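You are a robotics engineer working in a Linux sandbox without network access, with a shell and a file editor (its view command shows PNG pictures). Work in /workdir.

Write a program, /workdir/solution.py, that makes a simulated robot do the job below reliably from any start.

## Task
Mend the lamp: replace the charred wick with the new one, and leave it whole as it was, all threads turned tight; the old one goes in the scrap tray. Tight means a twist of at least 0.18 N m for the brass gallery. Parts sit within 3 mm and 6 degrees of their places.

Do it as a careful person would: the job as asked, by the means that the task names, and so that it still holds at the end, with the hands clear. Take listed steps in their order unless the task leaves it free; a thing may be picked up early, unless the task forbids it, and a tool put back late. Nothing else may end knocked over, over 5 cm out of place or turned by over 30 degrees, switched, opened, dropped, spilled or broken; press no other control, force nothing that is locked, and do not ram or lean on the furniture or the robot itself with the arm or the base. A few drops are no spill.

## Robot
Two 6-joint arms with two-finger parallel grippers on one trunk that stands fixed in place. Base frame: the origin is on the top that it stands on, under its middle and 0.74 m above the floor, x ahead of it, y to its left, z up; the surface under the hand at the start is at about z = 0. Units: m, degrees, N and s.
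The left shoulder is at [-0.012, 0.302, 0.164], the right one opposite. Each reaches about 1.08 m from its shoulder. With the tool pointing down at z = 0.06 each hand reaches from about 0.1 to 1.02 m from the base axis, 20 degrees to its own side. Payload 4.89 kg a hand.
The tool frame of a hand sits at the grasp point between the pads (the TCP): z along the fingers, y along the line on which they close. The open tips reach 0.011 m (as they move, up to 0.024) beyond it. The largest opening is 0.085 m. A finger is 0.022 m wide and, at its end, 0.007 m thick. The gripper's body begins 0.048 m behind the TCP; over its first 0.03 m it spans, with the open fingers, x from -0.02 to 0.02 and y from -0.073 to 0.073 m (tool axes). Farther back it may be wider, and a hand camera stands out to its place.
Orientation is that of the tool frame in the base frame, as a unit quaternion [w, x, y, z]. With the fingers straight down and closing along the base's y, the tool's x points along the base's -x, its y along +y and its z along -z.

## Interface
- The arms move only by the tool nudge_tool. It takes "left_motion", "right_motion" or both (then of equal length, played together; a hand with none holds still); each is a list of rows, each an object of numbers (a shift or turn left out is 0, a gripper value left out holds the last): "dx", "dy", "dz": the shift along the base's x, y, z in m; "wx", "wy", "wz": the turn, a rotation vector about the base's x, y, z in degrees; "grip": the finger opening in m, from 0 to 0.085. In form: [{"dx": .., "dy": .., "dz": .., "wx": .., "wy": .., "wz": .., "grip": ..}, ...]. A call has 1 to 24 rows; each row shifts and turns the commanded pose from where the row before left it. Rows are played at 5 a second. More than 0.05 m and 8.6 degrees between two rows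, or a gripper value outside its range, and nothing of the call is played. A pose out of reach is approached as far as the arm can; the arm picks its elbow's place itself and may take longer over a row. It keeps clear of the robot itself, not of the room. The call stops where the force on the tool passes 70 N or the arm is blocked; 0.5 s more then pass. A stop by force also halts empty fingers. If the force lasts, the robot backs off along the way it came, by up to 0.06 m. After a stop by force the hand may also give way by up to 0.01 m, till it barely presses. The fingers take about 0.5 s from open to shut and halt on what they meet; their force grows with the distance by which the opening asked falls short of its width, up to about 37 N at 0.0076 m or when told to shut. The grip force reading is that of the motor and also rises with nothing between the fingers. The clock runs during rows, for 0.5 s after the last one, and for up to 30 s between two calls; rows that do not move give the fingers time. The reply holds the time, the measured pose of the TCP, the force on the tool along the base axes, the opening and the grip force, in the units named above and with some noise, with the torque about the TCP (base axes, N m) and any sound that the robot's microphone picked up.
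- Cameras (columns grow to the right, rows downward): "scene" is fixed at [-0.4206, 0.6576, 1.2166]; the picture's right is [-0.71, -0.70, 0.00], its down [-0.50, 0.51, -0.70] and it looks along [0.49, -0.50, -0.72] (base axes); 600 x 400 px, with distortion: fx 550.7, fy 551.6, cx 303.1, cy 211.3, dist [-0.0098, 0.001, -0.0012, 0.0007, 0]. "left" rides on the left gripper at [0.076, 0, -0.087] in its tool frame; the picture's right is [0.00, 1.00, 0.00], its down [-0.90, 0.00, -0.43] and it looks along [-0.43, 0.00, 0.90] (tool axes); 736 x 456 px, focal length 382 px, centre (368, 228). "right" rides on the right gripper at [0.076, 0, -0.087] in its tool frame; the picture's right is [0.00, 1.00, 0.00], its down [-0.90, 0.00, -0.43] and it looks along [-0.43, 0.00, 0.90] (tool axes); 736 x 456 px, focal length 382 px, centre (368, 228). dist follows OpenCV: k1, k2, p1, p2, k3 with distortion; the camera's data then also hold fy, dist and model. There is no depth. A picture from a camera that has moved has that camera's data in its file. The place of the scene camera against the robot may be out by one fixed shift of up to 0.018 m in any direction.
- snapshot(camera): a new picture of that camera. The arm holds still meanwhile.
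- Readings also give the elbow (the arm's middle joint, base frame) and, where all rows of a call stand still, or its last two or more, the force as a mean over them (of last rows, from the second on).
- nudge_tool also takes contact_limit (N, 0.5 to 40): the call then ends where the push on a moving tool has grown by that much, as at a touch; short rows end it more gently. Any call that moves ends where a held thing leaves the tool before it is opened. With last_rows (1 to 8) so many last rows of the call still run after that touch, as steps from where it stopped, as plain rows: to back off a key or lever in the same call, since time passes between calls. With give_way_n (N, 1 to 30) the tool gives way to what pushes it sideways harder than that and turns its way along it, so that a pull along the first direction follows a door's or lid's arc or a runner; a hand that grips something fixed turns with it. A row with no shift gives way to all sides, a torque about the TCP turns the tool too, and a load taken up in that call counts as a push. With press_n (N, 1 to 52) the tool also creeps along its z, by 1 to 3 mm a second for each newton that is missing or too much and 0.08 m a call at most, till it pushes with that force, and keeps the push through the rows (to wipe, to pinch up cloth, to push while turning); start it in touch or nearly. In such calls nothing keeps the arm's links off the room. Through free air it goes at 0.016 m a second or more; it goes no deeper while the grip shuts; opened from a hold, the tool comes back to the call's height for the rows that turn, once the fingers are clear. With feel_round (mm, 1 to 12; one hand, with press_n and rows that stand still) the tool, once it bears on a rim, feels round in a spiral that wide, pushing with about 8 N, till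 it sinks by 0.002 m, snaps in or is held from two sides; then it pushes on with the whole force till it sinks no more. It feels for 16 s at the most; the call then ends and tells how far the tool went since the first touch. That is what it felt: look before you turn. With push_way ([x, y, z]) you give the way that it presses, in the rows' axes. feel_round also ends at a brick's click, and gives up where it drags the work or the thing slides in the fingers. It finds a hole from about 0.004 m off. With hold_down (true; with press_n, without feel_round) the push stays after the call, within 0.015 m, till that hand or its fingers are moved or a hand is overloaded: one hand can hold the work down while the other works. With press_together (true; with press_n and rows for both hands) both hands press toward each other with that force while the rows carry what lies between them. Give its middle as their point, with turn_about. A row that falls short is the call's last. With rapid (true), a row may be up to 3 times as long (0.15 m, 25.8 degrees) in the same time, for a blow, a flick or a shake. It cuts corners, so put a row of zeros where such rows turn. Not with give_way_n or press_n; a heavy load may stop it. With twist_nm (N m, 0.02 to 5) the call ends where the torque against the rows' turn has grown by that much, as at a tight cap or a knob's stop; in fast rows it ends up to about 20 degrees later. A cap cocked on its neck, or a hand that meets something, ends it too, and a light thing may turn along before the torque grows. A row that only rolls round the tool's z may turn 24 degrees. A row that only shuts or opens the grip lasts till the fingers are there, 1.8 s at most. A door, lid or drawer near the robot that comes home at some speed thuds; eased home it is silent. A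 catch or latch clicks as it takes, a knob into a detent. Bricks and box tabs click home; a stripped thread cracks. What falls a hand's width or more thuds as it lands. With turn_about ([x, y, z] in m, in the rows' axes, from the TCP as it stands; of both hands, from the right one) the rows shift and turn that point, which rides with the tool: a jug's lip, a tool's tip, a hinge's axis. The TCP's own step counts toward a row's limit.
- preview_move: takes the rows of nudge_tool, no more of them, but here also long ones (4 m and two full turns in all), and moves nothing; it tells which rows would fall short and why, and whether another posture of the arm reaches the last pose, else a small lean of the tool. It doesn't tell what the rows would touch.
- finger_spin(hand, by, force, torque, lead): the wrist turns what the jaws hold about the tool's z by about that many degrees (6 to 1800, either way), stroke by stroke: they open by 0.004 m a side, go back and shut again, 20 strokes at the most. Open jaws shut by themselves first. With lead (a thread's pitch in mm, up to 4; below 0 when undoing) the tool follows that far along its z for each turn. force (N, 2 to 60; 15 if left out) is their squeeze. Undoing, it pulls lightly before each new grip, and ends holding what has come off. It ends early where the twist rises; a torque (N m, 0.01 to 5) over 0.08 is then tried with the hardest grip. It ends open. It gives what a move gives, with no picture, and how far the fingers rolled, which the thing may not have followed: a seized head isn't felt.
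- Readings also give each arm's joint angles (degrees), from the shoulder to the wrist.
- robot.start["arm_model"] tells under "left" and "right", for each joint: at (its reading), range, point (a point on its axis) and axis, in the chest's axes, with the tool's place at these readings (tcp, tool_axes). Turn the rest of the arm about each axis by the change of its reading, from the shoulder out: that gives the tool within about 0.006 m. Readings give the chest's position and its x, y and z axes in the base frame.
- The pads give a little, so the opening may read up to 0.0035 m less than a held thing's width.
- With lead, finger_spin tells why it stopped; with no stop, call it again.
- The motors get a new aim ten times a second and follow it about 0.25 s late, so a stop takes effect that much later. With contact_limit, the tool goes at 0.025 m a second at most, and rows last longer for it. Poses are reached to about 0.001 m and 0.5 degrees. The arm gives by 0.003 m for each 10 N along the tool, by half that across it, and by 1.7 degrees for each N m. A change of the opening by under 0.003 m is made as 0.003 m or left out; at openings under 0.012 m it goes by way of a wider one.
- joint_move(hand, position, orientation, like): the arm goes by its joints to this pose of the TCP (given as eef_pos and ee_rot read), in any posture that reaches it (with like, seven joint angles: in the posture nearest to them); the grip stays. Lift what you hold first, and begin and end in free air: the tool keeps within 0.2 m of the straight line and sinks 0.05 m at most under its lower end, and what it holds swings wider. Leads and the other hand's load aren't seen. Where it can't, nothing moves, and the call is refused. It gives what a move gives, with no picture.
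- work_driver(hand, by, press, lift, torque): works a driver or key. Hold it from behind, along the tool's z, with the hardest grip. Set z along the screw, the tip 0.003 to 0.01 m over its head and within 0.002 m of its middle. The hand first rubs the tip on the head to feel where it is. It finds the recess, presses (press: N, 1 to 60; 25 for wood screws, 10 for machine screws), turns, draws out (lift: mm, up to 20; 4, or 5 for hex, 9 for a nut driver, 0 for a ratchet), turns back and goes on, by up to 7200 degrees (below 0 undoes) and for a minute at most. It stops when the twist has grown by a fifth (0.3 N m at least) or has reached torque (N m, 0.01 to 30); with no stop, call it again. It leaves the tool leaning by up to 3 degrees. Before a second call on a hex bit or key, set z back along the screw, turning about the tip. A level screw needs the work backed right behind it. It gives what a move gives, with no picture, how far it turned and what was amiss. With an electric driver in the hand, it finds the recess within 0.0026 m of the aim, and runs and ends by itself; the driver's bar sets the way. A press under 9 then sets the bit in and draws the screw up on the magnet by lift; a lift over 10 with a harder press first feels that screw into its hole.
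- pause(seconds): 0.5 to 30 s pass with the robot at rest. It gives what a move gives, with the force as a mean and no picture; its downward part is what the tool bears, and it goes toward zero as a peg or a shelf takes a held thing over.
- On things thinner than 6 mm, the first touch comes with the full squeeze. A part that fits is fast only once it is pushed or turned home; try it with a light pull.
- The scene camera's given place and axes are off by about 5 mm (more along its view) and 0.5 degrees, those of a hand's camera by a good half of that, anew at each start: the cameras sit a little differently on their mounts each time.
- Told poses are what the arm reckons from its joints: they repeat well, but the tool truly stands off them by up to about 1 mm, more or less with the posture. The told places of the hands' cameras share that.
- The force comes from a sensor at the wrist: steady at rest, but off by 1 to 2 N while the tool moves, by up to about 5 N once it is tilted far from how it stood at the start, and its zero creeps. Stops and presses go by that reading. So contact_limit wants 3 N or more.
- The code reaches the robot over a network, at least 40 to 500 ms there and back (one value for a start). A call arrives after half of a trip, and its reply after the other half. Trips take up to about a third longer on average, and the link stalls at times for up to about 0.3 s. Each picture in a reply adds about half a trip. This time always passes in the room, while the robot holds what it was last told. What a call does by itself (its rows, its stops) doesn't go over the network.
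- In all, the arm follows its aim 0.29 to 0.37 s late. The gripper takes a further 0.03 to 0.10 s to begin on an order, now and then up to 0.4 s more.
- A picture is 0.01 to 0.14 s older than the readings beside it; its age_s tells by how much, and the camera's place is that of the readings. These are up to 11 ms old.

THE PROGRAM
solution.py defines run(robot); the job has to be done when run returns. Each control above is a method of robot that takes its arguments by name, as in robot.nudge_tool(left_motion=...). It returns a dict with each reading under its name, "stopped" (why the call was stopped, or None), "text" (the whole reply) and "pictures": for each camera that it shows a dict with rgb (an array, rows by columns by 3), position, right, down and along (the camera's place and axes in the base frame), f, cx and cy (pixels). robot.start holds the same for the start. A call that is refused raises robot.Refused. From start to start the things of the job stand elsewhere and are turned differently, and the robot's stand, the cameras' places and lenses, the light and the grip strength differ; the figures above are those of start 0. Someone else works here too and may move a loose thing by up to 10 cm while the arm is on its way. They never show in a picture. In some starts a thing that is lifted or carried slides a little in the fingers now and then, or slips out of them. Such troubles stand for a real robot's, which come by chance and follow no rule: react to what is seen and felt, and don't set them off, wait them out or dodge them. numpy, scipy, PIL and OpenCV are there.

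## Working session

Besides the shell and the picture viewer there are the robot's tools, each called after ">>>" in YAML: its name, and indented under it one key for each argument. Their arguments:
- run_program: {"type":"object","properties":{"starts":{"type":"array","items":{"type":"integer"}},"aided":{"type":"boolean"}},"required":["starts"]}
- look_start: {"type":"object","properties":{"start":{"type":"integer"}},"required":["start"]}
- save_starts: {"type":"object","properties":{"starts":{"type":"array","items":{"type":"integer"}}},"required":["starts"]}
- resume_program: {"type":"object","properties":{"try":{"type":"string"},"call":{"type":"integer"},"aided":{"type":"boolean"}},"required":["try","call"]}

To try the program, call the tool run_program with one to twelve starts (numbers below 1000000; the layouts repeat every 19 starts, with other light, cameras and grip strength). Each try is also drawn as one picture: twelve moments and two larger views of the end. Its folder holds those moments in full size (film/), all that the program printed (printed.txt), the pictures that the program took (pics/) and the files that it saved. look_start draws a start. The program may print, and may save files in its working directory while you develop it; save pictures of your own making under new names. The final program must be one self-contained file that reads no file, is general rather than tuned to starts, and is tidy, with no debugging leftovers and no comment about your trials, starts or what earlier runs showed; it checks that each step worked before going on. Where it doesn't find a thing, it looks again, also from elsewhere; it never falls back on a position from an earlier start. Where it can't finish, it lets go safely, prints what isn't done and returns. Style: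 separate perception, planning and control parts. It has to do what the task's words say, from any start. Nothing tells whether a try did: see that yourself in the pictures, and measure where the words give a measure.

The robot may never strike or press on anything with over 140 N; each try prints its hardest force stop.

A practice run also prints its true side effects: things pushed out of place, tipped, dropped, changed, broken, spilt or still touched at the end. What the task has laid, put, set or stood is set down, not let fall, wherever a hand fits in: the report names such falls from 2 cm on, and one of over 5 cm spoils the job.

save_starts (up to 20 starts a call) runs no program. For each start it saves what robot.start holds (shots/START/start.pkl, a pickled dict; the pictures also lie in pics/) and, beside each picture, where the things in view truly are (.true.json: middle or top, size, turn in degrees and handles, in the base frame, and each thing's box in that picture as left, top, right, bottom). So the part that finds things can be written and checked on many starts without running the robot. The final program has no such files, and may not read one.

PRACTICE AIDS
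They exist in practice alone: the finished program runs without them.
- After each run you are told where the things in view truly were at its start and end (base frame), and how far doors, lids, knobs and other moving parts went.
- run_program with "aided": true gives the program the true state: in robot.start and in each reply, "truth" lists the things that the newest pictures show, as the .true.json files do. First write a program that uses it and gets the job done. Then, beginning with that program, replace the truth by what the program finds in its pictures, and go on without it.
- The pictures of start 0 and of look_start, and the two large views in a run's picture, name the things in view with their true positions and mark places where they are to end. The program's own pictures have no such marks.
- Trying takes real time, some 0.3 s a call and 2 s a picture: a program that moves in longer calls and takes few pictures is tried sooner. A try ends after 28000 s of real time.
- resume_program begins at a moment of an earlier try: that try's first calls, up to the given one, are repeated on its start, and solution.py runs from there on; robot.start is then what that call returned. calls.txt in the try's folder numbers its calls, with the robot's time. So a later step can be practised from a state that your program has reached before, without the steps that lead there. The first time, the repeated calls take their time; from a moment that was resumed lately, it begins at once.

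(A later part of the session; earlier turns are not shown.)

View /workdir/viz/a1.png

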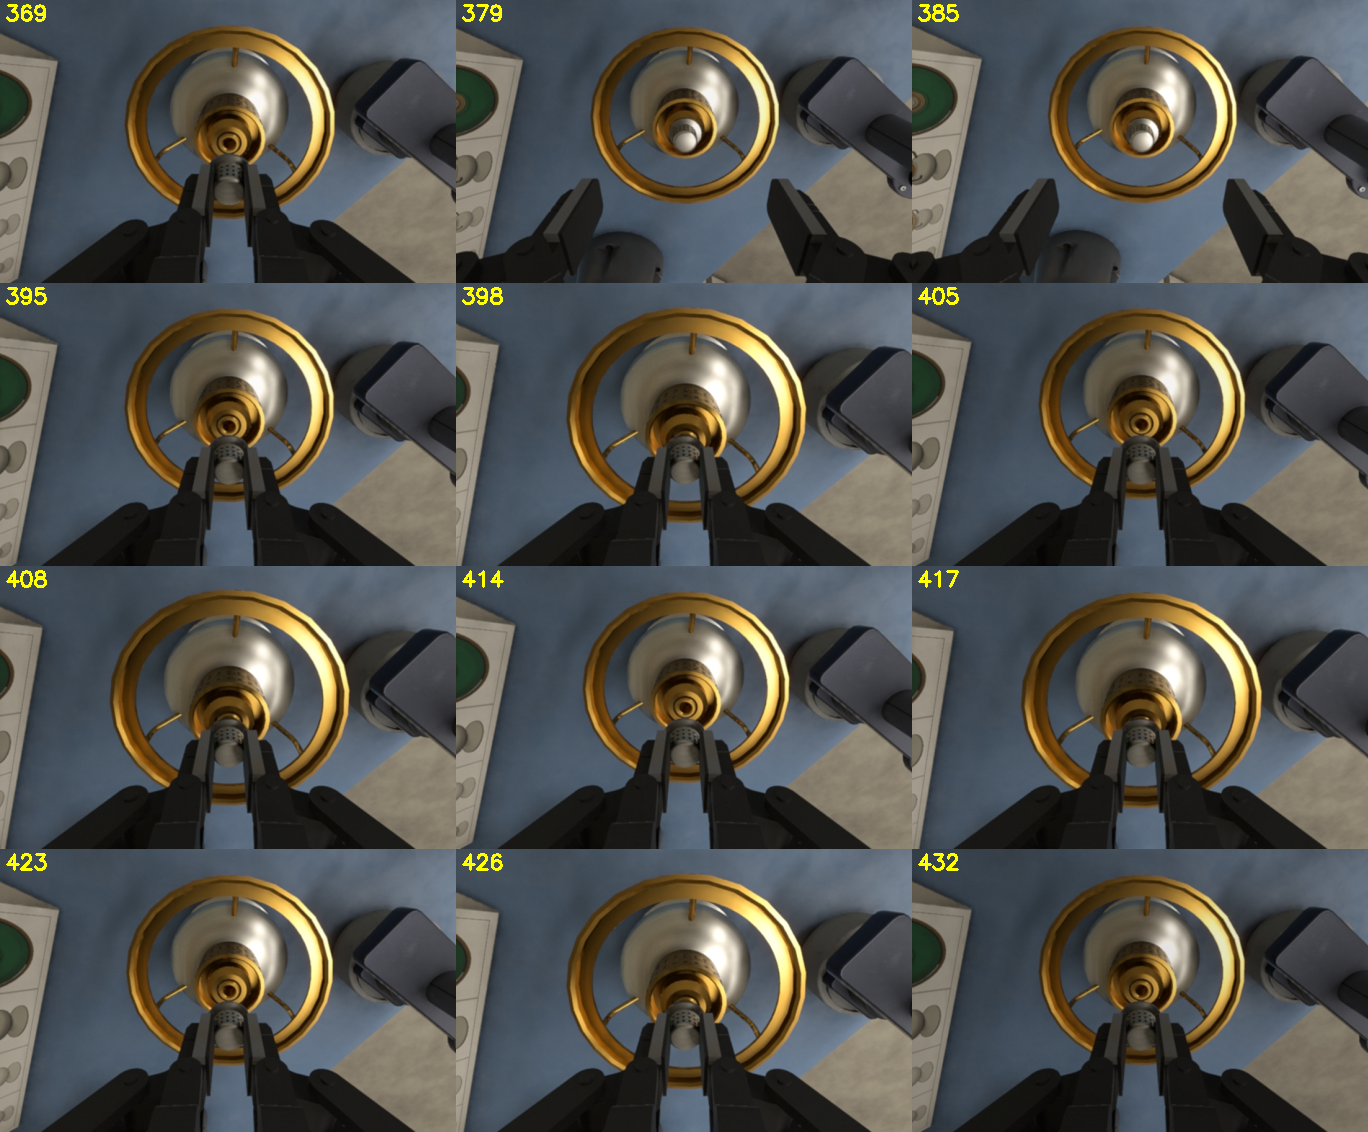

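View /workdir/viz/a2.png

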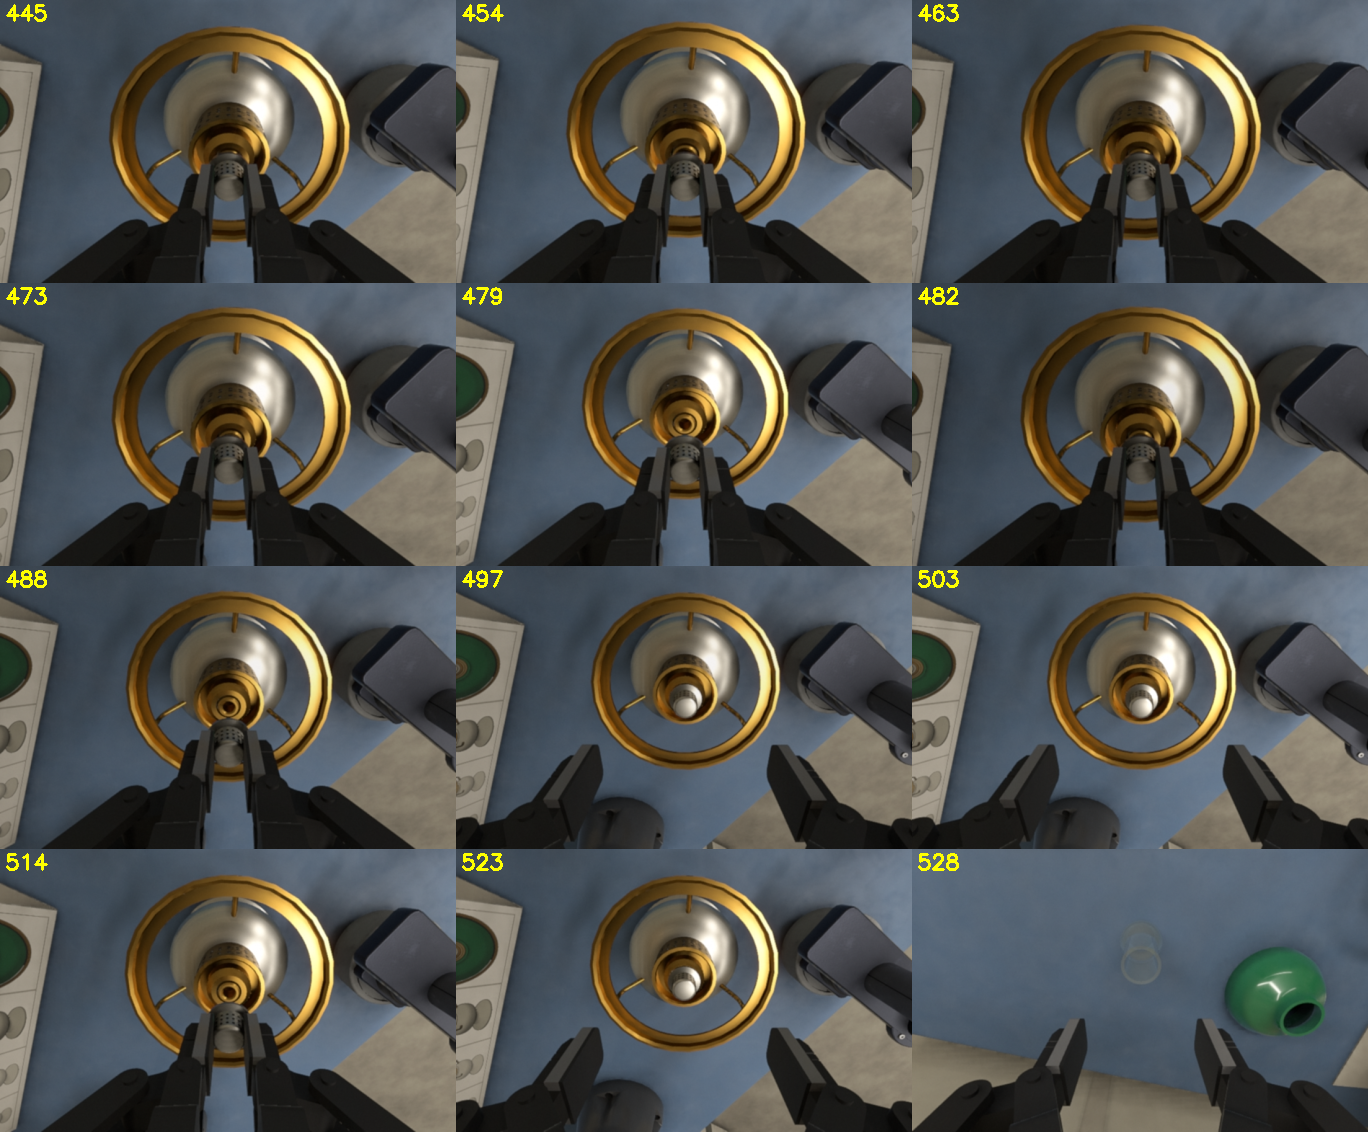

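```bash
cd /workdir && cat src/f_job.py
```

```text
# ---------------------------------------------------------------------------
# The job
# ---------------------------------------------------------------------------

class Scout:
    """Finds things with the hands' cameras and keeps the world up to date."""
    OUTLOOKS = (("right", (0.36, -0.30, 0.42), 90), ("left", (0.33, 0.10, 0.44), -75),
                ("left", (0.22, 0.10, 0.44), 30), ("left", (0.42, 0.50, 0.50), 90),
                ("right", (0.33, -0.20, 0.42), -90), ("right", (0.22, 0.02, 0.42), -90))
    QUARTERS = ((0.2, -0.05), (0.1, 0.15), (0.3, 0.2), (0.48, 0.0), (0.45, -0.3), (0.25, -0.3), (0.35, -0.55),
                (0.12, -0.2), (0.02, 0.16), (0.2, 0.36))
    HIGH, LOW, CLOSE = 0.32, 0.2, 0.12  # heights from which the hand looks

    def __init__(self, mover):
        self.mover, self.arm, self.world = mover, mover.arm, mover.world
        self.doubt = MOUNT_DOUBT
        self.twist = 0  # after a search in vain, the next one looks from other sides

    def survey(self):
        """Looks over the table from both hands and notes where everything is."""
        world, views = self.world, []
        for side, position, azimuth in self.OUTLOOKS:
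            arm = self.arm if side == "right" else self.mover.other
            arm.follow(arm.linkage.sweep(arm.aim, Tool(np.array(position), facing(azimuth)), 0.045))
            views.append(arm.look())
        self.mover.rest_other()
        world.table = TableMap(views)
        x = world.table.points[..., 0]
        leaflet, clear = world.table.find_rectangle(LEAFLET_SIZE, range(-135, -44, 2), (x > 0.2) & (x < 0.55), True)
        world.leaflet = leaflet if clear > 1.0 else None
        if not any(self.find_lamp(view) for view in views):
            self.search("lamp", self.find_lamp)
        if not self.find_tray(*views):
            self.search("scrap tray", self.find_tray)
        if not self.find_loose(NEW_WICK, views):
            self.search(NEW_WICK.name, lambda view: self.find_loose(NEW_WICK, [view]))

    def circle_lamp(self, count, low=0.29):
        """Views of the lamp from all round it, by turns from the height low and from above that."""
        arm, world, views = self.arm, self.world, []
        self.mover.go_over(world.lamp.foot, low + 0.07, (FONT,))
        for k, roll in enumerate(np.linspace(*world.free_rolls(low, Arm.WIDE)[::-1], count)):
            arm.follow(arm.linkage.sweep(arm.aim, world.over_lamp(low + 0.07 * (k % 2), roll), 0.04))
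            views.append(arm.look())
        return views

    def calibrate(self):
        """Finds the hand camera's true mount from its views of the lamp."""
        for _ in range(3):
            self.look_at_lamp(0.36)
            mount, lamp, share = calibrate(self.circle_lamp(7), self.world.lamp_shape, self.world.lamp)
            if share > 0.48:
                self.arm.mount, self.world.lamp, self.doubt = mount, lamp, 0.0
                return
        raise Trouble("the hand's camera could not be checked against the lamp")

    def roam(self, likely, height):
        """Yields views from all round the likely places at this height, and then of the whole table."""
        stops = [(place, height, self.twist + azimuth) for place in likely for azimuth in (0, 120, 240)]
        stops += [(place, self.HIGH, self.twist + azimuth) for azimuth in (-90, 90) for place in self.QUARTERS]
        for place, low, azimuth in stops:
            options = [(abs(swing) / 45 + 15 * rise + 25 * back,
                        Tool(level(place, low + rise) + back * heading(azimuth + swing), facing(azimuth + swing)))
                       for swing in (0, -45, 45) for rise in (0.0, 0.06, 0.12) for back in (0.0, 0.08, 0.16)]
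            try:
                self.mover.go_to_best(options)
            except Blocked:
                continue
            yield self.arm.look()

    def search(self, name, find, *likely, height=HIGH):
        """Looks about, first round the likely places, till find takes a view."""
        if not any(find(view) for view in self.roam(likely, height)):
            self.twist += 70
            raise Trouble(f"the {name} is not to be found")

    def find_lamp(self, view):
        """Notes the lamp's place if the view shows it."""
        world = self.world
        areas = [(place, 0.06) for place in sightings(view, SHADE) if SHADE in world.fitted]
        if world.lamp is not None:
            areas = [(world.lamp.foot, 0.025)] + areas + [(world.lamp.foot, 0.15)]
        for place, radius in areas:
            pose, share = upright(view, world.lamp_shape, place, radius, self.doubt)
            if share > 0.42:
                world.lamp = standing(level(pose.foot))
                return True
        return False

    def find_tray(self, *views):
        """Notes the tray's place if the views show it."""
        world, rims = self.world, TableMap(views, TRAY_HEIGHT)
        taken = [world.lamp.foot, np.zeros(3), self.arm.linkage.shoulder, self.mover.other.linkage.shoulder]
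        taken += [world.loose[SHADE].foot] if SHADE in world.loose else []
        allowed = np.all([np.linalg.norm(rims.points - level(place), axis=2) > 0.1 for place in taken], axis=0)
        tray, clear = rims.find_rectangle(TRAY_SIZE, range(0, 180, 4), allowed)
        if clear > 1.3:
            world.tray = tray
        return clear > 1.3

    def find_loose(self, part, views, near=None):
        """Notes the part's pose if the views show it standing or lying on the table."""
        world = self.world
        fits = [(merit, pose) for view in views
                for merit, pose in loose_fits(view.behind(world.bodies(part)), part, near, world.tray)
                if world.gaps(np.r_[pose.at(part.shape.height / 2), 0][None], (part,))[0] > 0.005]
        if fits:
            world.loose[part] = max(fits, key=lambda fit: fit[0])[1]
        return bool(fits)

    def find_lodged(self, part):
        """Notes the part's pose if it has lodged on the lamp."""
        pose = lodged(self.circle_lamp(3, 0.35 if part is SHADE else 0.29), part, self.world.lamp)
        if pose is not None:
            self.world.loose[part] = pose
        return pose is not None

    def locate(self, part):
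        """Looks for a part that is not where it was: back in the lamp, below the hand, or anywhere."""
        world, near = self.world, self.arm.tool.position
        tall = part in (SHADE, CHIMNEY)  # on the lamp, such a part may stand askew and be in the way of a search
        over_seat = not tall and np.linalg.norm((near - world.lamp.foot)[:2]) < 0.05

        def find(view):
            if over_seat and in_lamp(view, part, world.lamp):
                world.fitted.append(part)
                return True
            return self.find_loose(part, [view], near)

        world.forget(part)
        if world.clearance([self.arm.tool], Arm.WIDE) > 0.005:
            self.arm.open_to(Arm.WIDE)
        if not find(self.arm.look()) and not (tall and self.find_lodged(part)):
            try:
                self.search(part.name, find, near, world.tray.middle, height=self.HIGH if tall else self.LOW)
            except Trouble:
                if not self.find_lodged(part):
                    raise
        if len(part.lying) > 1 and part in world.loose and not world.is_lodged(part):
            self.inspect(part)

    def inspect(self, part):
        """If the loose part has fallen over, looks from three sides at how it lies."""
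        world, pose = self.world, self.world.loose[part]
        if tilt_of(pose.axis) > 30:
            place = floor_under(pose.at(part.shape.height / 2), world.tray)
            views = [view.behind(world.bodies(part)).into_tray(world.tray)
                     for view in islice(self.roam([place], self.CLOSE), 3)]
            world.loose[part] = fallen_pose(views, part, place)

    def is_in_place(self, part):
        """Whether a new picture agrees with where the loose part is thought to be; notes its exact pose."""
        world, known = self.world, self.world.loose[part]
        if world.is_lodged(part):  # it has just been seen from all round
            return True
        view, fallen = self.arm.look(), tilt_of(known.axis) > 30
        fit = recognise(view.into_tray(world.tray) if fallen else view, part, [known], 0.012)
        if fit is None:
            faintly = fallen and adjust(part.shape, [view], known, STANDING_SLACK)[1] > 0.8 * part.plain
            return faintly or world.is_behind_lamp(part, view.eye)
        world.loose[part] = fit[1]
        return np.linalg.norm(fit[1].foot - known.foot) < 0.008

    def look_at_lamp(self, height):
        """Goes over the lamp and notes its exact place, following it if it has been moved."""
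        world = self.world
        for _ in range(4):
            before = world.lamp
            self.mover.go_over(before.foot, height, (FONT,))
            view = self.arm.look()
            if not self.find_lamp(view):
                self.search("lamp", self.find_lamp, before.foot)
            elif np.linalg.norm(world.lamp.foot - before.foot) < 0.008:
                return view
        raise Trouble("the lamp's place is not certain")

    def look_past_shade(self, height):
        """Goes over the lamp with the shade, which hides it from there, after a look from beside."""
        arm, world, before = self.arm, self.world, self.world.lamp
        places = [(level(before.foot, height) + 0.2 * heading(azimuth + side) + 0.06 * heading(azimuth), azimuth)
                  for azimuth in range(0, 360, 30) for side in (-90, 90)]
        self.mover.go_to_best([(np.linalg.norm(place - arm.aim.position), Tool(place, facing(azimuth)))
                               for place, azimuth in places])
        if not self.find_lamp(arm.look()):
            self.search("lamp", self.find_lamp, before.foot)
        if np.linalg.norm(world.lamp.foot - before.foot) < 0.003:
            world.lamp = before
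        self.mover.go_over(world.lamp.foot, height, (FONT,))
        arm.look()

    def look_at_top(self):
        """The pose of the lamp's topmost part, or None if it is gone."""
        world, part = self.world, self.world.fitted[-1]
        self.arm.open_to(Arm.WIDE)
        view = self.look_at_lamp(max(part.seat + part.hold + 0.06, world.lamp_shape.height + 0.04))
        return in_lamp(view, part, world.lamp)

    def look_at_tray(self):
        """Goes over the tray and notes its exact place, following it if it has been moved."""
        world = self.world
        for _ in range(4):
            before = world.tray
            self.mover.go_over(before.middle, 0.27)
            if not self.find_tray(self.arm.look()):
                self.search("scrap tray", self.find_tray, before.middle)
            elif np.linalg.norm(world.tray.middle - before.middle) < 0.02:
                return
        raise Trouble("the scrap tray's place is not certain")


class Mender:
    """Does the job with the right hand; the left one only helps to look."""
    ATTEMPTS = 8
    ASKEW = 6.0              # a part that leans more in the fingers is taken anew before it is fitted
    TIGHT, FIRM = 0.22, 0.28  # twists on the gallery in N m: enough, and aimed for

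    def __init__(self, robot):
        self.arm = Arm(robot, "right")
        self.world = World(self.arm.linkage)
        self.mover = Mover(self.arm, Arm(robot, "left"), self.world)
        self.scout = Scout(self.mover)
        self.failed_grasps = []
        self.tightness = 0.0
        self.steps = [(f"take off the {part.name}", part, self.park) for part in (SHADE, CHIMNEY, THIMBLE, GALLERY)]
        self.steps += [("put the charred wick in the scrap tray", OLD_WICK, self.scrap)]
        self.steps += [(f"fit the {part.name}", part, self.fit)
                       for part in (NEW_WICK, GALLERY, THIMBLE, CHIMNEY, SHADE)]

    def mend(self):
        self.scout.survey()
        self.scout.calibrate()
        while self.steps:
            self.carry(*self.steps[0][1:])
            del self.steps[0]
        self.review()
        self.mover.withdraw()

    def review(self):
        """Makes sure that the charred wick is still in the tray."""
        self.scout.look_at_tray()
        if not self.scout.is_in_place(OLD_WICK):
            self.scout.locate(OLD_WICK)
        if not self.world.tray.contains(self.world.loose[OLD_WICK].at(SLEEVE.height / 2)):
            self.carry(OLD_WICK, self.scrap)

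    def give_up(self, reason):
        """Sets down what is held, takes the hand away and tells what is left."""
        print(f"Stopped: {reason}.")
        for step in (self.back_off, self.set_aside, self.mover.withdraw):
            try:
                step()
            except Trouble as trouble:
                print(f"While clearing up: {trouble}.")
        print("Not done: " + ("; ".join(step[0] for step in self.steps) or "the last look over the work") + ".")

    def carry(self, part, put, may_clear=True):
        """Takes the part from wherever it is and puts it where it belongs, trying again after trouble."""
        blocked = False
        for attempt in range(self.ATTEMPTS):
            try:
                if attempt:
                    self.back_off()
                if blocked and may_clear and part in self.world.loose:
                    self.make_room(part)
                if self.arm.load is None:
                    self.take(part)
                put(part)
                return
            except Trouble as trouble:
                print(f"Setback: {trouble}.")
                blocked = isinstance(trouble, Blocked)
        raise Trouble(f"there were too many setbacks with the {part.name}")

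    def make_room(self, part):
        """Frees a loose part that the hand cannot get at: pushes it into the open, or moves its neighbour away."""
        try:
            self.push_aside(part)
        except Blocked:
            for neighbour in self.world.neighbours(part)[:1]:
                self.carry(neighbour, self.park, may_clear=False)
        finally:
            self.world.forget(part)

    def push_aside(self, part):
        arm = self.arm
        start = self.mover.choose(self.world.pushes(part), pushing, 0.0, (part,))
        arm.open_to(0.0)
        self.mover.travel(start.backed(0.15))
        arm.move(start.backed(0.05))
        if not arm.slide(0.05 * start.rotation[:, 2], 0.005, 4.0):
            arm.slide(0.06 * start.rotation[:, 1], 0.004, 4.0)
        arm.draw_back()

    def back_off(self):
        """Draws the hand back from where a step failed; only a load that is free comes along."""
        arm = self.arm
        if arm.load is None or arm.load.part in self.world.fitted:
            arm.let_go()
        if self.world.clearance([arm.tool], arm.opening, arm.load) < 0.04 or arm.tool.position[2] < 0.15:
            arm.draw_back()

    def set_aside(self):
        if self.arm.load:
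            self.carry(self.arm.load.part, self.park)

    # Taking

    def take(self, part):
        if part not in self.world.fitted and part not in self.world.loose:
            self.scout.locate(part)
        if part in self.world.fitted:
            self.take_from_lamp(part)
        else:
            self.take_loose(part)

    def close_in(self, part, pose, grasp):
        """Lowers the open fingers round the part and grips it."""
        arm = self.arm
        arm.open_to(part.width + 0.02)
        way = max(0.05, (grasp.position - arm.aim.position) @ grasp.rotation[:, 2])
        arm.move(grasp.backed(way))
        met = arm.slide(way * grasp.rotation[:, 2], 0.005, 5.0)
        if met and np.linalg.norm(arm.tool.position - grasp.position) > 0.003:
            raise Trouble(f"the fingers met something beside the {part.name}")
        arm.grip(part, pose)

    def take_from_lamp(self, part):
        arm, world = self.arm, self.world
        pose = self.scout.look_at_top()
        if pose is None:
            world.forget(part)
            self.scout.find_lodged(part)
            raise Trouble(f"the {part.name} does not show in its seat")
        if world.is_seated(part, pose):
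            pose = standing(level(world.lamp.foot, part.seat))
        if part is GALLERY and pose.foot[2] < GALLERY.seat + THREAD_RISE + 0.003:
            self.unscrew(pose.foot[2] - GALLERY.seat)
        else:
            self.close_in(part, pose, grasp_of(part, pose, bearing(arm.aim.rotation[:, 0])))
        self.lift_out(part)

    def lift_out(self, part):
        """Draws the load up till it is clear of the lamp; leaves it there if it sticks."""
        arm, world, start = self.arm, self.world, self.arm.tool
        world.forget(part)
        if arm.slide((world.lamp_shape.height + 0.004 - arm.carried.foot[2]) * UP, 0.005, part.weight + 3.5):
            world.fitted.append(part)
            arm.slide(min(start.position[2] - arm.tool.position[2], -0.001) * UP, 0.002, 12.0)
            raise Trouble(f"the {part.name} does not come off")
        arm.slide(0.016 * UP, 0.008)

    def take_loose(self, part):
        arm, world = self.arm, self.world
        for _ in range(4):
            pose = world.loose[part]
            floor = floor_under(pose.at(part.shape.height / 2), world.tray)[2]
            options = [(cost + 2 * sum(likeness(tool, other) for other in self.failed_grasps), tool)
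                       for cost, tool in grasps(part, pose, floor)]
            grasp = self.mover.choose(options, entering, part.width + 0.02, (part,))
            arm.open_to(part.width + 0.02)
            self.mover.travel(grasp.backed(0.15))
            if self.scout.is_in_place(part):
                arm.move(grasp.following(pose, world.loose[part]).backed(0.06))
                if self.scout.is_in_place(part):
                    break
                arm.move(grasp.backed(0.15))
            self.scout.locate(part)
        else:
            raise Trouble(f"the {part.name}'s place is not certain")
        grasp = grasp.following(pose, world.loose[part])
        way = UP if world.is_lodged(part) else -grasp.rotation[:, 2]
        self.failed_grasps.append(grasp)
        self.close_in(part, world.loose.pop(part), grasp)
        self.failed_grasps.clear()
        if arm.slide(0.03 * way, 0.005, part.weight + 6.0):
            arm.let_go()
            raise Trouble(f"the {part.name} is caught on something")
        arm.move(grasp.shifted(0.12 * way))

    # Putting

    def set_down(self, part, options):
        """Lowers the load at the best of the (cost, tool) options till it rests there, and lets go."""
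        arm, world = self.arm, self.world
        setting = self.mover.choose(options, lowering, part.width + 0.014)
        pose = setting.to_base(arm.load.pose)
        place = level(pose.at(part.shape.height / 2))
        self.mover.travel(lowering(setting)[0])
        view = arm.look()
        if not world.tray.contains(place) and not world.table.still_bare(view, place, part.shape.radius + 0.02):
            raise Trouble(f"the place meant for the {part.name} is taken")
        arm.move(arm.load.setting(pose, setting.rotation).shifted(0.02 * UP))
        if not arm.slide(-0.028 * UP, 0.002, 3.0) or abs(arm.carried.foot[2] - pose.foot[2]) > 0.008:
            raise Trouble(f"the {part.name} did not come to rest")
        world.loose[part] = pose if tilt_of(pose.axis) > 30 else standing(floor_under(pose.foot, world.tray))
        arm.let_go()
        arm.draw_back()
        if not self.scout.is_in_place(part):
            self.scout.locate(part)

    def park(self, part):
        """Puts the load on a free spot of the table."""
        self.set_down(part, [(0.2 * k + cost, tool) for k, spot in enumerate(self.world.free_spots(part))
                             for cost, tool in self.world.settings(self.arm.load, spot, 15)])

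    def scrap(self, part):
        """Puts the load into the tray, near its middle."""
        world = self.world
        self.scout.look_at_tray()
        spots = [world.tray.point(*offset) for offset in product((0, -0.03, 0.03), (0, -0.016, 0.016))]
        self.set_down(part, [(cost + 30 * np.linalg.norm(spot - world.tray.middle), tool) for spot in spots
                             for cost, tool in world.settings(self.arm.load, level(spot, TRAY_FLOOR), 45)])
        if not world.tray.contains(world.loose[part].at(part.shape.height / 2)):
            raise Trouble(f"the {part.name} is not in the tray")

    def straighten(self, part):
        """Sets the load down and takes it anew till it sits straight in the fingers."""
        for _ in range(6):
            if self.arm.load.lean > self.ASKEW:
                self.park(part)
                self.take(part)

    def fit(self, part):
        """Puts the load into its seat in the lamp, and looks whether it sits right."""
        arm, world = self.arm, self.world
        self.straighten(part)
        if not any(self.insert(part, 0.00045 * np.sqrt(k) * heading(137.5 * k)) for k in range(12)):
            self.park(part)
            self.scout.look_at_lamp(world.lamp_shape.height + 0.06)
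            raise Trouble(f"the {part.name} does not go into its seat")
        world.fitted.append(part)
        if part is GALLERY:
            self.screw_tight()
        arm.let_go()
        arm.slide(0.06 * UP, 0.01)
        pose = self.scout.look_at_top()
        if pose is None or not world.is_seated(part, pose):
            raise Trouble(f"the {part.name} does not sit right")

    def insert(self, part, offset):
        """Lowers the load onto the lamp, off its axis by offset; draws it up again unless it goes right in."""
        arm, world, top = self.arm, self.world, self.world.lamp_shape.height
        look = self.scout.look_past_shade if part is SHADE else self.scout.look_at_lamp
        look(top + 0.027 + arm.load.pose.foot[2])
        if arm.load.lean > self.ASKEW:
            raise Trouble(f"the {part.name} sits askew in the fingers")
        seat = part.seat + (THREAD_RISE if part is GALLERY else 0.0)
        arm.move(arm.load.setting(standing(level(world.lamp.foot + offset, top + 0.008)), arm.aim.rotation))
        met = arm.slide((seat - 0.005 - arm.carried.foot[2]) * UP, 0.003, 3.5)
        if met and arm.carried.foot[2] >= seat + 0.003:
            arm.look()  # the load may have slid down in the fingers
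        if met and arm.carried.foot[2] < seat + 0.003:
            return True
        self.lift_out(part)
        return False

    # The gallery's thread

    def grip_gallery(self, undone, roll):
        """Takes a new grip on the gallery, which is turned out of its thread by undone."""
        arm = self.arm
        pose = standing(level(self.world.lamp.foot, GALLERY.seat + THREAD_RISE * np.clip(undone / THREAD_TURN, 0, 1)))
        grasp, holding = self.world.over_lamp(pose.foot[2] + GALLERY.hold, roll), arm.load is not None
        if holding:
            arm.let_go()
        arm.twist(roll - arm.linkage.roll(arm.aim), 18.0)
        if holding:
            arm.move(grasp)
            arm.grip(GALLERY, pose)
        else:
            self.close_in(GALLERY, pose, grasp)

    def firm_push(self):
        """A push that keeps the lamp from turning along, and that the grip can bear."""
        return float(np.clip(0.45 * self.arm.reading("grip_force"), 8.0, 15.0))

    def unscrew(self, rise):
        """Turns the gallery, which stands this high over its seat, out of its thread and keeps hold of it."""
        arm = self.arm
        low, high = self.world.free_rolls(GALLERY.seat + GALLERY.hold, GALLERY.width + 0.02)
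        undone = max(rise - 0.001, 0.0) / THREAD_RISE * THREAD_TURN
        if rise < THREAD_RISE / 2:
            self.grip_gallery(undone, low)
            undone += arm.twist(40, 3.0, press_n=self.firm_push())[0]
            if abs(arm.torque) > self.TIGHT:
                raise Trouble("the gallery does not come loose")
        else:  # on the very start of its thread it jams, unless it is first turned in a little
            self.grip_gallery(undone, low + 45)
            undone -= arm.twist(-45, 7.5, press_n=5.0)[0]
        for _ in range(16):
            undone += arm.twist(high - arm.roll, 18.0, press_n=5.0)[0]
            if undone > THREAD_TURN + 60:
                return
            self.grip_gallery(undone, low)
        raise Trouble("the gallery does not turn")

    def screw_tight(self):
        """Spins the gallery down its thread, then turns it on in small steps till it is tight."""
        arm = self.arm
        low, high = self.world.free_rolls(GALLERY.seat + GALLERY.hold, GALLERY.width + 0.02)
        undone, met, twists = THREAD_TURN, False, [0.0]
        while undone > 80 and not met:
            self.grip_gallery(undone, high)
            far, met = arm.twist(-min(high - low, undone - 70), 14.5, press_n=8.0, twist_nm=0.15)
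            undone -= max(far, 5.0)
        self.grip_gallery(undone, high)
        while twists[-1] < self.FIRM and min(twists[-4:]) < self.TIGHT:
            if undone < -400:
                raise Trouble("the gallery does not come tight")
            if arm.roll < low + 4:
                self.grip_gallery(undone, high)
            arm.twist(-4, 4.0, press_n=self.firm_push())
            undone -= 4
            twists.append(arm.torque)
        self.tightness = twists[-1]


def run(robot):
    mender = Mender(robot)
    try:
        mender.mend()
    except Exception as trouble:  # whatever went wrong, the hand has to end empty and clear
        mender.give_up(trouble)
    else:
        print(f"The lamp is mended, its gallery tight at {mender.tightness:.2f} N m; the charred wick is in the tray.")
```

```bash
cd /workdir && cat src/e_ctrl.py; cat cl.py
```

```text
# ---------------------------------------------------------------------------
# Control
# ---------------------------------------------------------------------------

class Arm:
    """One arm with its fingers and its camera."""
    STILL = np.zeros(6)
    WIDE = 0.085

    def __init__(self, robot, side):
        self.robot, self.side, self.reply = robot, side, robot.start
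        self.linkage = Linkage(robot.start, side)
        self.aim = self.tool  # the commanded pose, round which the measured one scatters
        self.mount, self.table_colour = np.zeros(6), None
        self.load = None

    def reading(self, name):
        return np.array(self.reply[f"{self.side}_{name}"], float)

    @property
    def tool(self):
        return Tool(self.reading("eef_pos"), Rotation.from_quat(np.roll(self.reading("ee_rot"), -1)).as_matrix())

    @property
    def opening(self):
        return float(self.reading("opening"))

    @property
    def carried(self):
        """The pose of the load in the base frame."""
        return self.tool.to_base(self.load.pose)

    @property
    def roll(self):
        return self.linkage.roll(self.tool)

    @property
    def torque(self):
        """The twist on the hand about the upright, anticlockwise from above."""
        return float(self.reading("ft_torque")[2])

    def _call(self, control, **arguments):
        try:
            return getattr(self.robot, control)(**arguments)
        except self.robot.Refused as refusal:
            raise Trouble(f"the robot refused a call ({refusal})") from refusal

    def _motion(self, rows):
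        keys = ("dx", "dy", "dz", "wx", "wy", "wz")
        return {f"{self.side}_motion": [dict(zip(keys, map(float, row))) for row in rows]}

    def _rows(self, tools):
        return [difference(a, b) for a, b in zip([self.aim] + tools, tools)]

    def play(self, rows, **options):
        """Plays rows of shifts and turns; returns whether they were stopped on the way."""
        rows = np.array(rows)
        rows[:, :3] = np.diff(rows[:, :3].cumsum(axis=0).round(4), axis=0, prepend=0)  # whole tenths of a millimetre
        for first in range(0, len(rows), 24):
            self.reply = self._call("nudge_tool", **self._motion(rows[first:first + 24]), **options)
            for row in rows[first:first + 24]:
                self.aim = Tool(self.aim.position + row[:3], turn(row[3:]) @ self.aim.rotation)
            stopped = self.reply["stopped"] or ""
            astray = "press_n" not in options and np.linalg.norm(self.aim.position - self.tool.position) > 0.012
            if stopped or astray:
                self.aim = self.tool
            if self.load and ("left the tool" in stopped or self.opening < self.load.width - 0.005):
                name, self.load = self.load.part.name, None
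                raise Trouble(f"the {name} slipped out of the fingers")
            if stopped:
                return True
            if astray:
                raise Trouble(f"the {self.side} hand did not get where it was sent")
        return False

    def can_follow(self, route, ends):
        sample = route[::-(1 + len(route) // 18)][::-1] + ends
        return "fall short" not in self._call("preview_move", **self._motion(self._rows(sample)))["text"]

    def follow(self, tools):
        """Moves through free air along these poses, and makes good what it misses the last one by."""
        for _ in range(3):
            if self.play(self._rows(tools) + [self.STILL]):
                break
            miss = difference(self.aim, self.tool)
            if np.linalg.norm(miss[:3]) < 0.0018 and np.linalg.norm(miss[3:]) < 1.5:
                self.aim = Tool(self.aim.position + 0.2 * miss[:3], turn(0.2 * miss[3:]) @ self.aim.rotation)
                return
            self.aim = self.tool
            tools = straight(self.aim, tools[-1], 0.01)
        raise Trouble(f"the {self.side} hand was held up on its way")

    def move(self, goal, step=0.025):
        self.follow(straight(self.aim, goal, step))

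    def slide(self, shift, step, limit=None):
        """Shifts the hand in a straight line; with a limit in newtons, returns whether it met that force."""
        start, way, count = self.aim, unit(shift), int(np.linalg.norm(shift) / step) + 1
        met = self.play([np.r_[shift / count, 0, 0, 0]] * count, **({} if limit is None else {"contact_limit": limit}))
        if met and "row's line" in self.reply["stopped"]:
            self.aim = start.shifted(way * (way @ (self.tool.position - start.position)))
        return met

    def draw_back(self):
        """Takes the hand back along its fingers, or upwards where the arm cannot do that."""
        ways = [-self.aim.rotation[:, 2], UP] + [unit(UP + heading(azimuth)) for azimuth in range(0, 360, 90)]
        for way in ways:
            if self.can_follow(straight(self.aim, self.aim.shifted(0.06 * way), 0.02), []):
                self.slide(0.06 * way, 0.005, 8.0)
                return
        raise Blocked("the hand cannot be drawn back")

    def twist(self, degrees, step, **options):
        """Rolls the hand about its fingers, anticlockwise from above; returns how far, and if it was stopped."""
        count, before = int(np.ceil(abs(degrees) / step)) or 1, self.roll
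        rows = [np.r_[0, 0, 0, -self.aim.rotation[:, 2] * degrees / count]] * count
        met = self.play([self.STILL] * (3 if "press_n" in options else 0) + rows, **options)
        self.aim = Tool(level(self.aim.position, self.tool.position[2]), self.aim.rotation)
        return abs(self.roll - before), met

    def open_to(self, opening):
        self.reply = self._call("nudge_tool", **{f"{self.side}_motion": [{"grip": float(min(opening, self.WIDE))}]})

    def grip(self, part, pose):
        """Shuts the fingers on the part that stands in this pose."""
        width = part.width_in(pose)
        self.open_to(width - 0.01 if width > 0.022 else 0.0)
        if abs(self.opening - width) > 0.0045:
            raise Trouble(f"the fingers did not shut on the {part.name}")
        held = self.tool.to_tool(pose)
        self.load = Load(part, Pose(held.foot * [1, 0, 1], unit(held.axis * [1, 0, 1])), self.opening)

    def let_go(self):
        self.load = None
        self.open_to(self.opening + 0.014)

    def look(self):
        """Takes a picture, measures the load in it, and returns the view of all the rest."""
        picture = self._call("snapshot", camera=self.side)["pictures"][self.side]
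        view = View(picture, self.mount, self.table_colour)
        self.table_colour = view.table_colour
        bodies = finger_screens(self.tool, self.opening)
        if self.load:
            shape, between_pads = self.load.part.shape, view.behind(pad_screens(self.tool, self.opening))
            pose, share = in_fingers(between_pads, self.tool, shape, self.load.pose)
            if share > 0.3:
                self.load.pose = pose
            bodies.append(shape.hull(self.carried))
        return view.behind(bodies)


class Mover:
    """Brings the working hand about without touching anything."""

    def __init__(self, arm, other, world):
        self.arm, self.other, self.world = arm, other, world

    def rest_other(self):
        """Folds the other arm upright and turns its bulk away from the work."""
        other, linkage = self.other, self.other.linkage
        rest = linkage.posed(level(linkage.shoulder, 0.68) + 0.26 * heading(130), -30.0)
        other.follow(linkage.sweep(other.aim, rest, 0.045))
        self.world.other_arm = linkage.spheres(rest, Arm.WIDE)

    def _way(self, ends, opening):
        """Poses that lead to the first of the ends, if the arm can follow them and go on through the rest."""
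        arm, way = self.arm, difference(self.arm.aim, ends[0])
        if np.linalg.norm(way[:2]) < 0.02 and np.linalg.norm(way[3:]) < 20:
            route, room = straight(arm.aim, ends[0], 0.025), np.inf
        else:
            route, room = self.world.route(arm.aim, ends[0], opening, arm.load, 0.03 if arm.load else 0.045)
        return route if room > 0 and arm.can_follow(route, ends[1:]) else None

    def travel(self, goal):
        route = self._way([goal], self.arm.opening)
        if route is None:
            raise Blocked("there is no clear way for the hand")
        self.arm.follow(route)

    def choose(self, options, approach, opening, apart_from=()):
        """The cheapest of the (cost, tool) options that the arm can reach, with a little to spare."""
        options = self.world.roomy(options, approach, opening, self.arm.load, apart_from)
        for _ in range(min(len(options), 50)):
            tool = options.pop(np.argmin([cost for cost, _ in options]))[1]
            if self._way(approach(tool) + [tool.shifted(-0.012 * UP)], opening):
                return tool
            options = [(cost + likeness(tool, other), other) for cost, other in options]
        raise Blocked("the hand cannot get there")

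    def go_to_best(self, options, apart_from=()):
        self.travel(self.choose(options, arriving, self.arm.opening, apart_from))

    def go_over(self, place, height, apart_from=()):
        """Brings the hand upright over the place, or as near to that as there is room for."""
        self.go_to_best([(abs(roll - 60) / 120 + 20 * rise, self.arm.linkage.posed(level(place, height + rise), roll))
                         for roll in range(-120, 121, 30) for rise in (0.0, 0.08)], apart_from)

    def withdraw(self):
        """Takes the hand up and away from the things."""
        self.go_over(self.arm.linkage.shoulder + 0.34 * heading(35), 0.42)
from dev_core import *
def pic(run,k):
    p=json.load(open(f'runs/{run}/pics/{k:03d}_right.json')); p['rgb']=cv2.imread(f'runs/{run}/pics/{k:03d}_right.png')[:,:,::-1].copy(); return p
def tool_of(p):
    C=np.array([[0,1,0],[-0.903,0,-0.43],[-0.43,0,0.903]]); M=np.array([p['right'],p['down'],p['along']]); R=M.T@C
    return Tool(np.array(p['position'])-R@[0.076,0,-0.087],R)
class Run:
    def __init__(s,run,lamp):
        s.run=run; s.ks=sorted(int(os.path.basename(f).split('_')[0]) for f in glob.glob(f'runs/{run}/pics/*_right.png'))[1:]
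        s.tc=View(pic(run,s.ks[0])).table_colour; s.m=np.zeros(6)
        ks=[k for k in s.ks if np.linalg.norm(tool_of(pic(run,k)).position[:2]-lamp[:2])<0.02][1:8]
        s.m,s.lamp,q=calibrate([s.view(k) for k in ks],lamp_with(OLD_WICK,GALLERY,THIMBLE,CHIMNEY,SHADE),standing(lamp)); print(ks,q,s.m)
    def view(s,k,op=0.085):
        p=pic(s.run,k); return View(p,s.m,s.tc).behind(finger_screens(tool_of(p),op))
```

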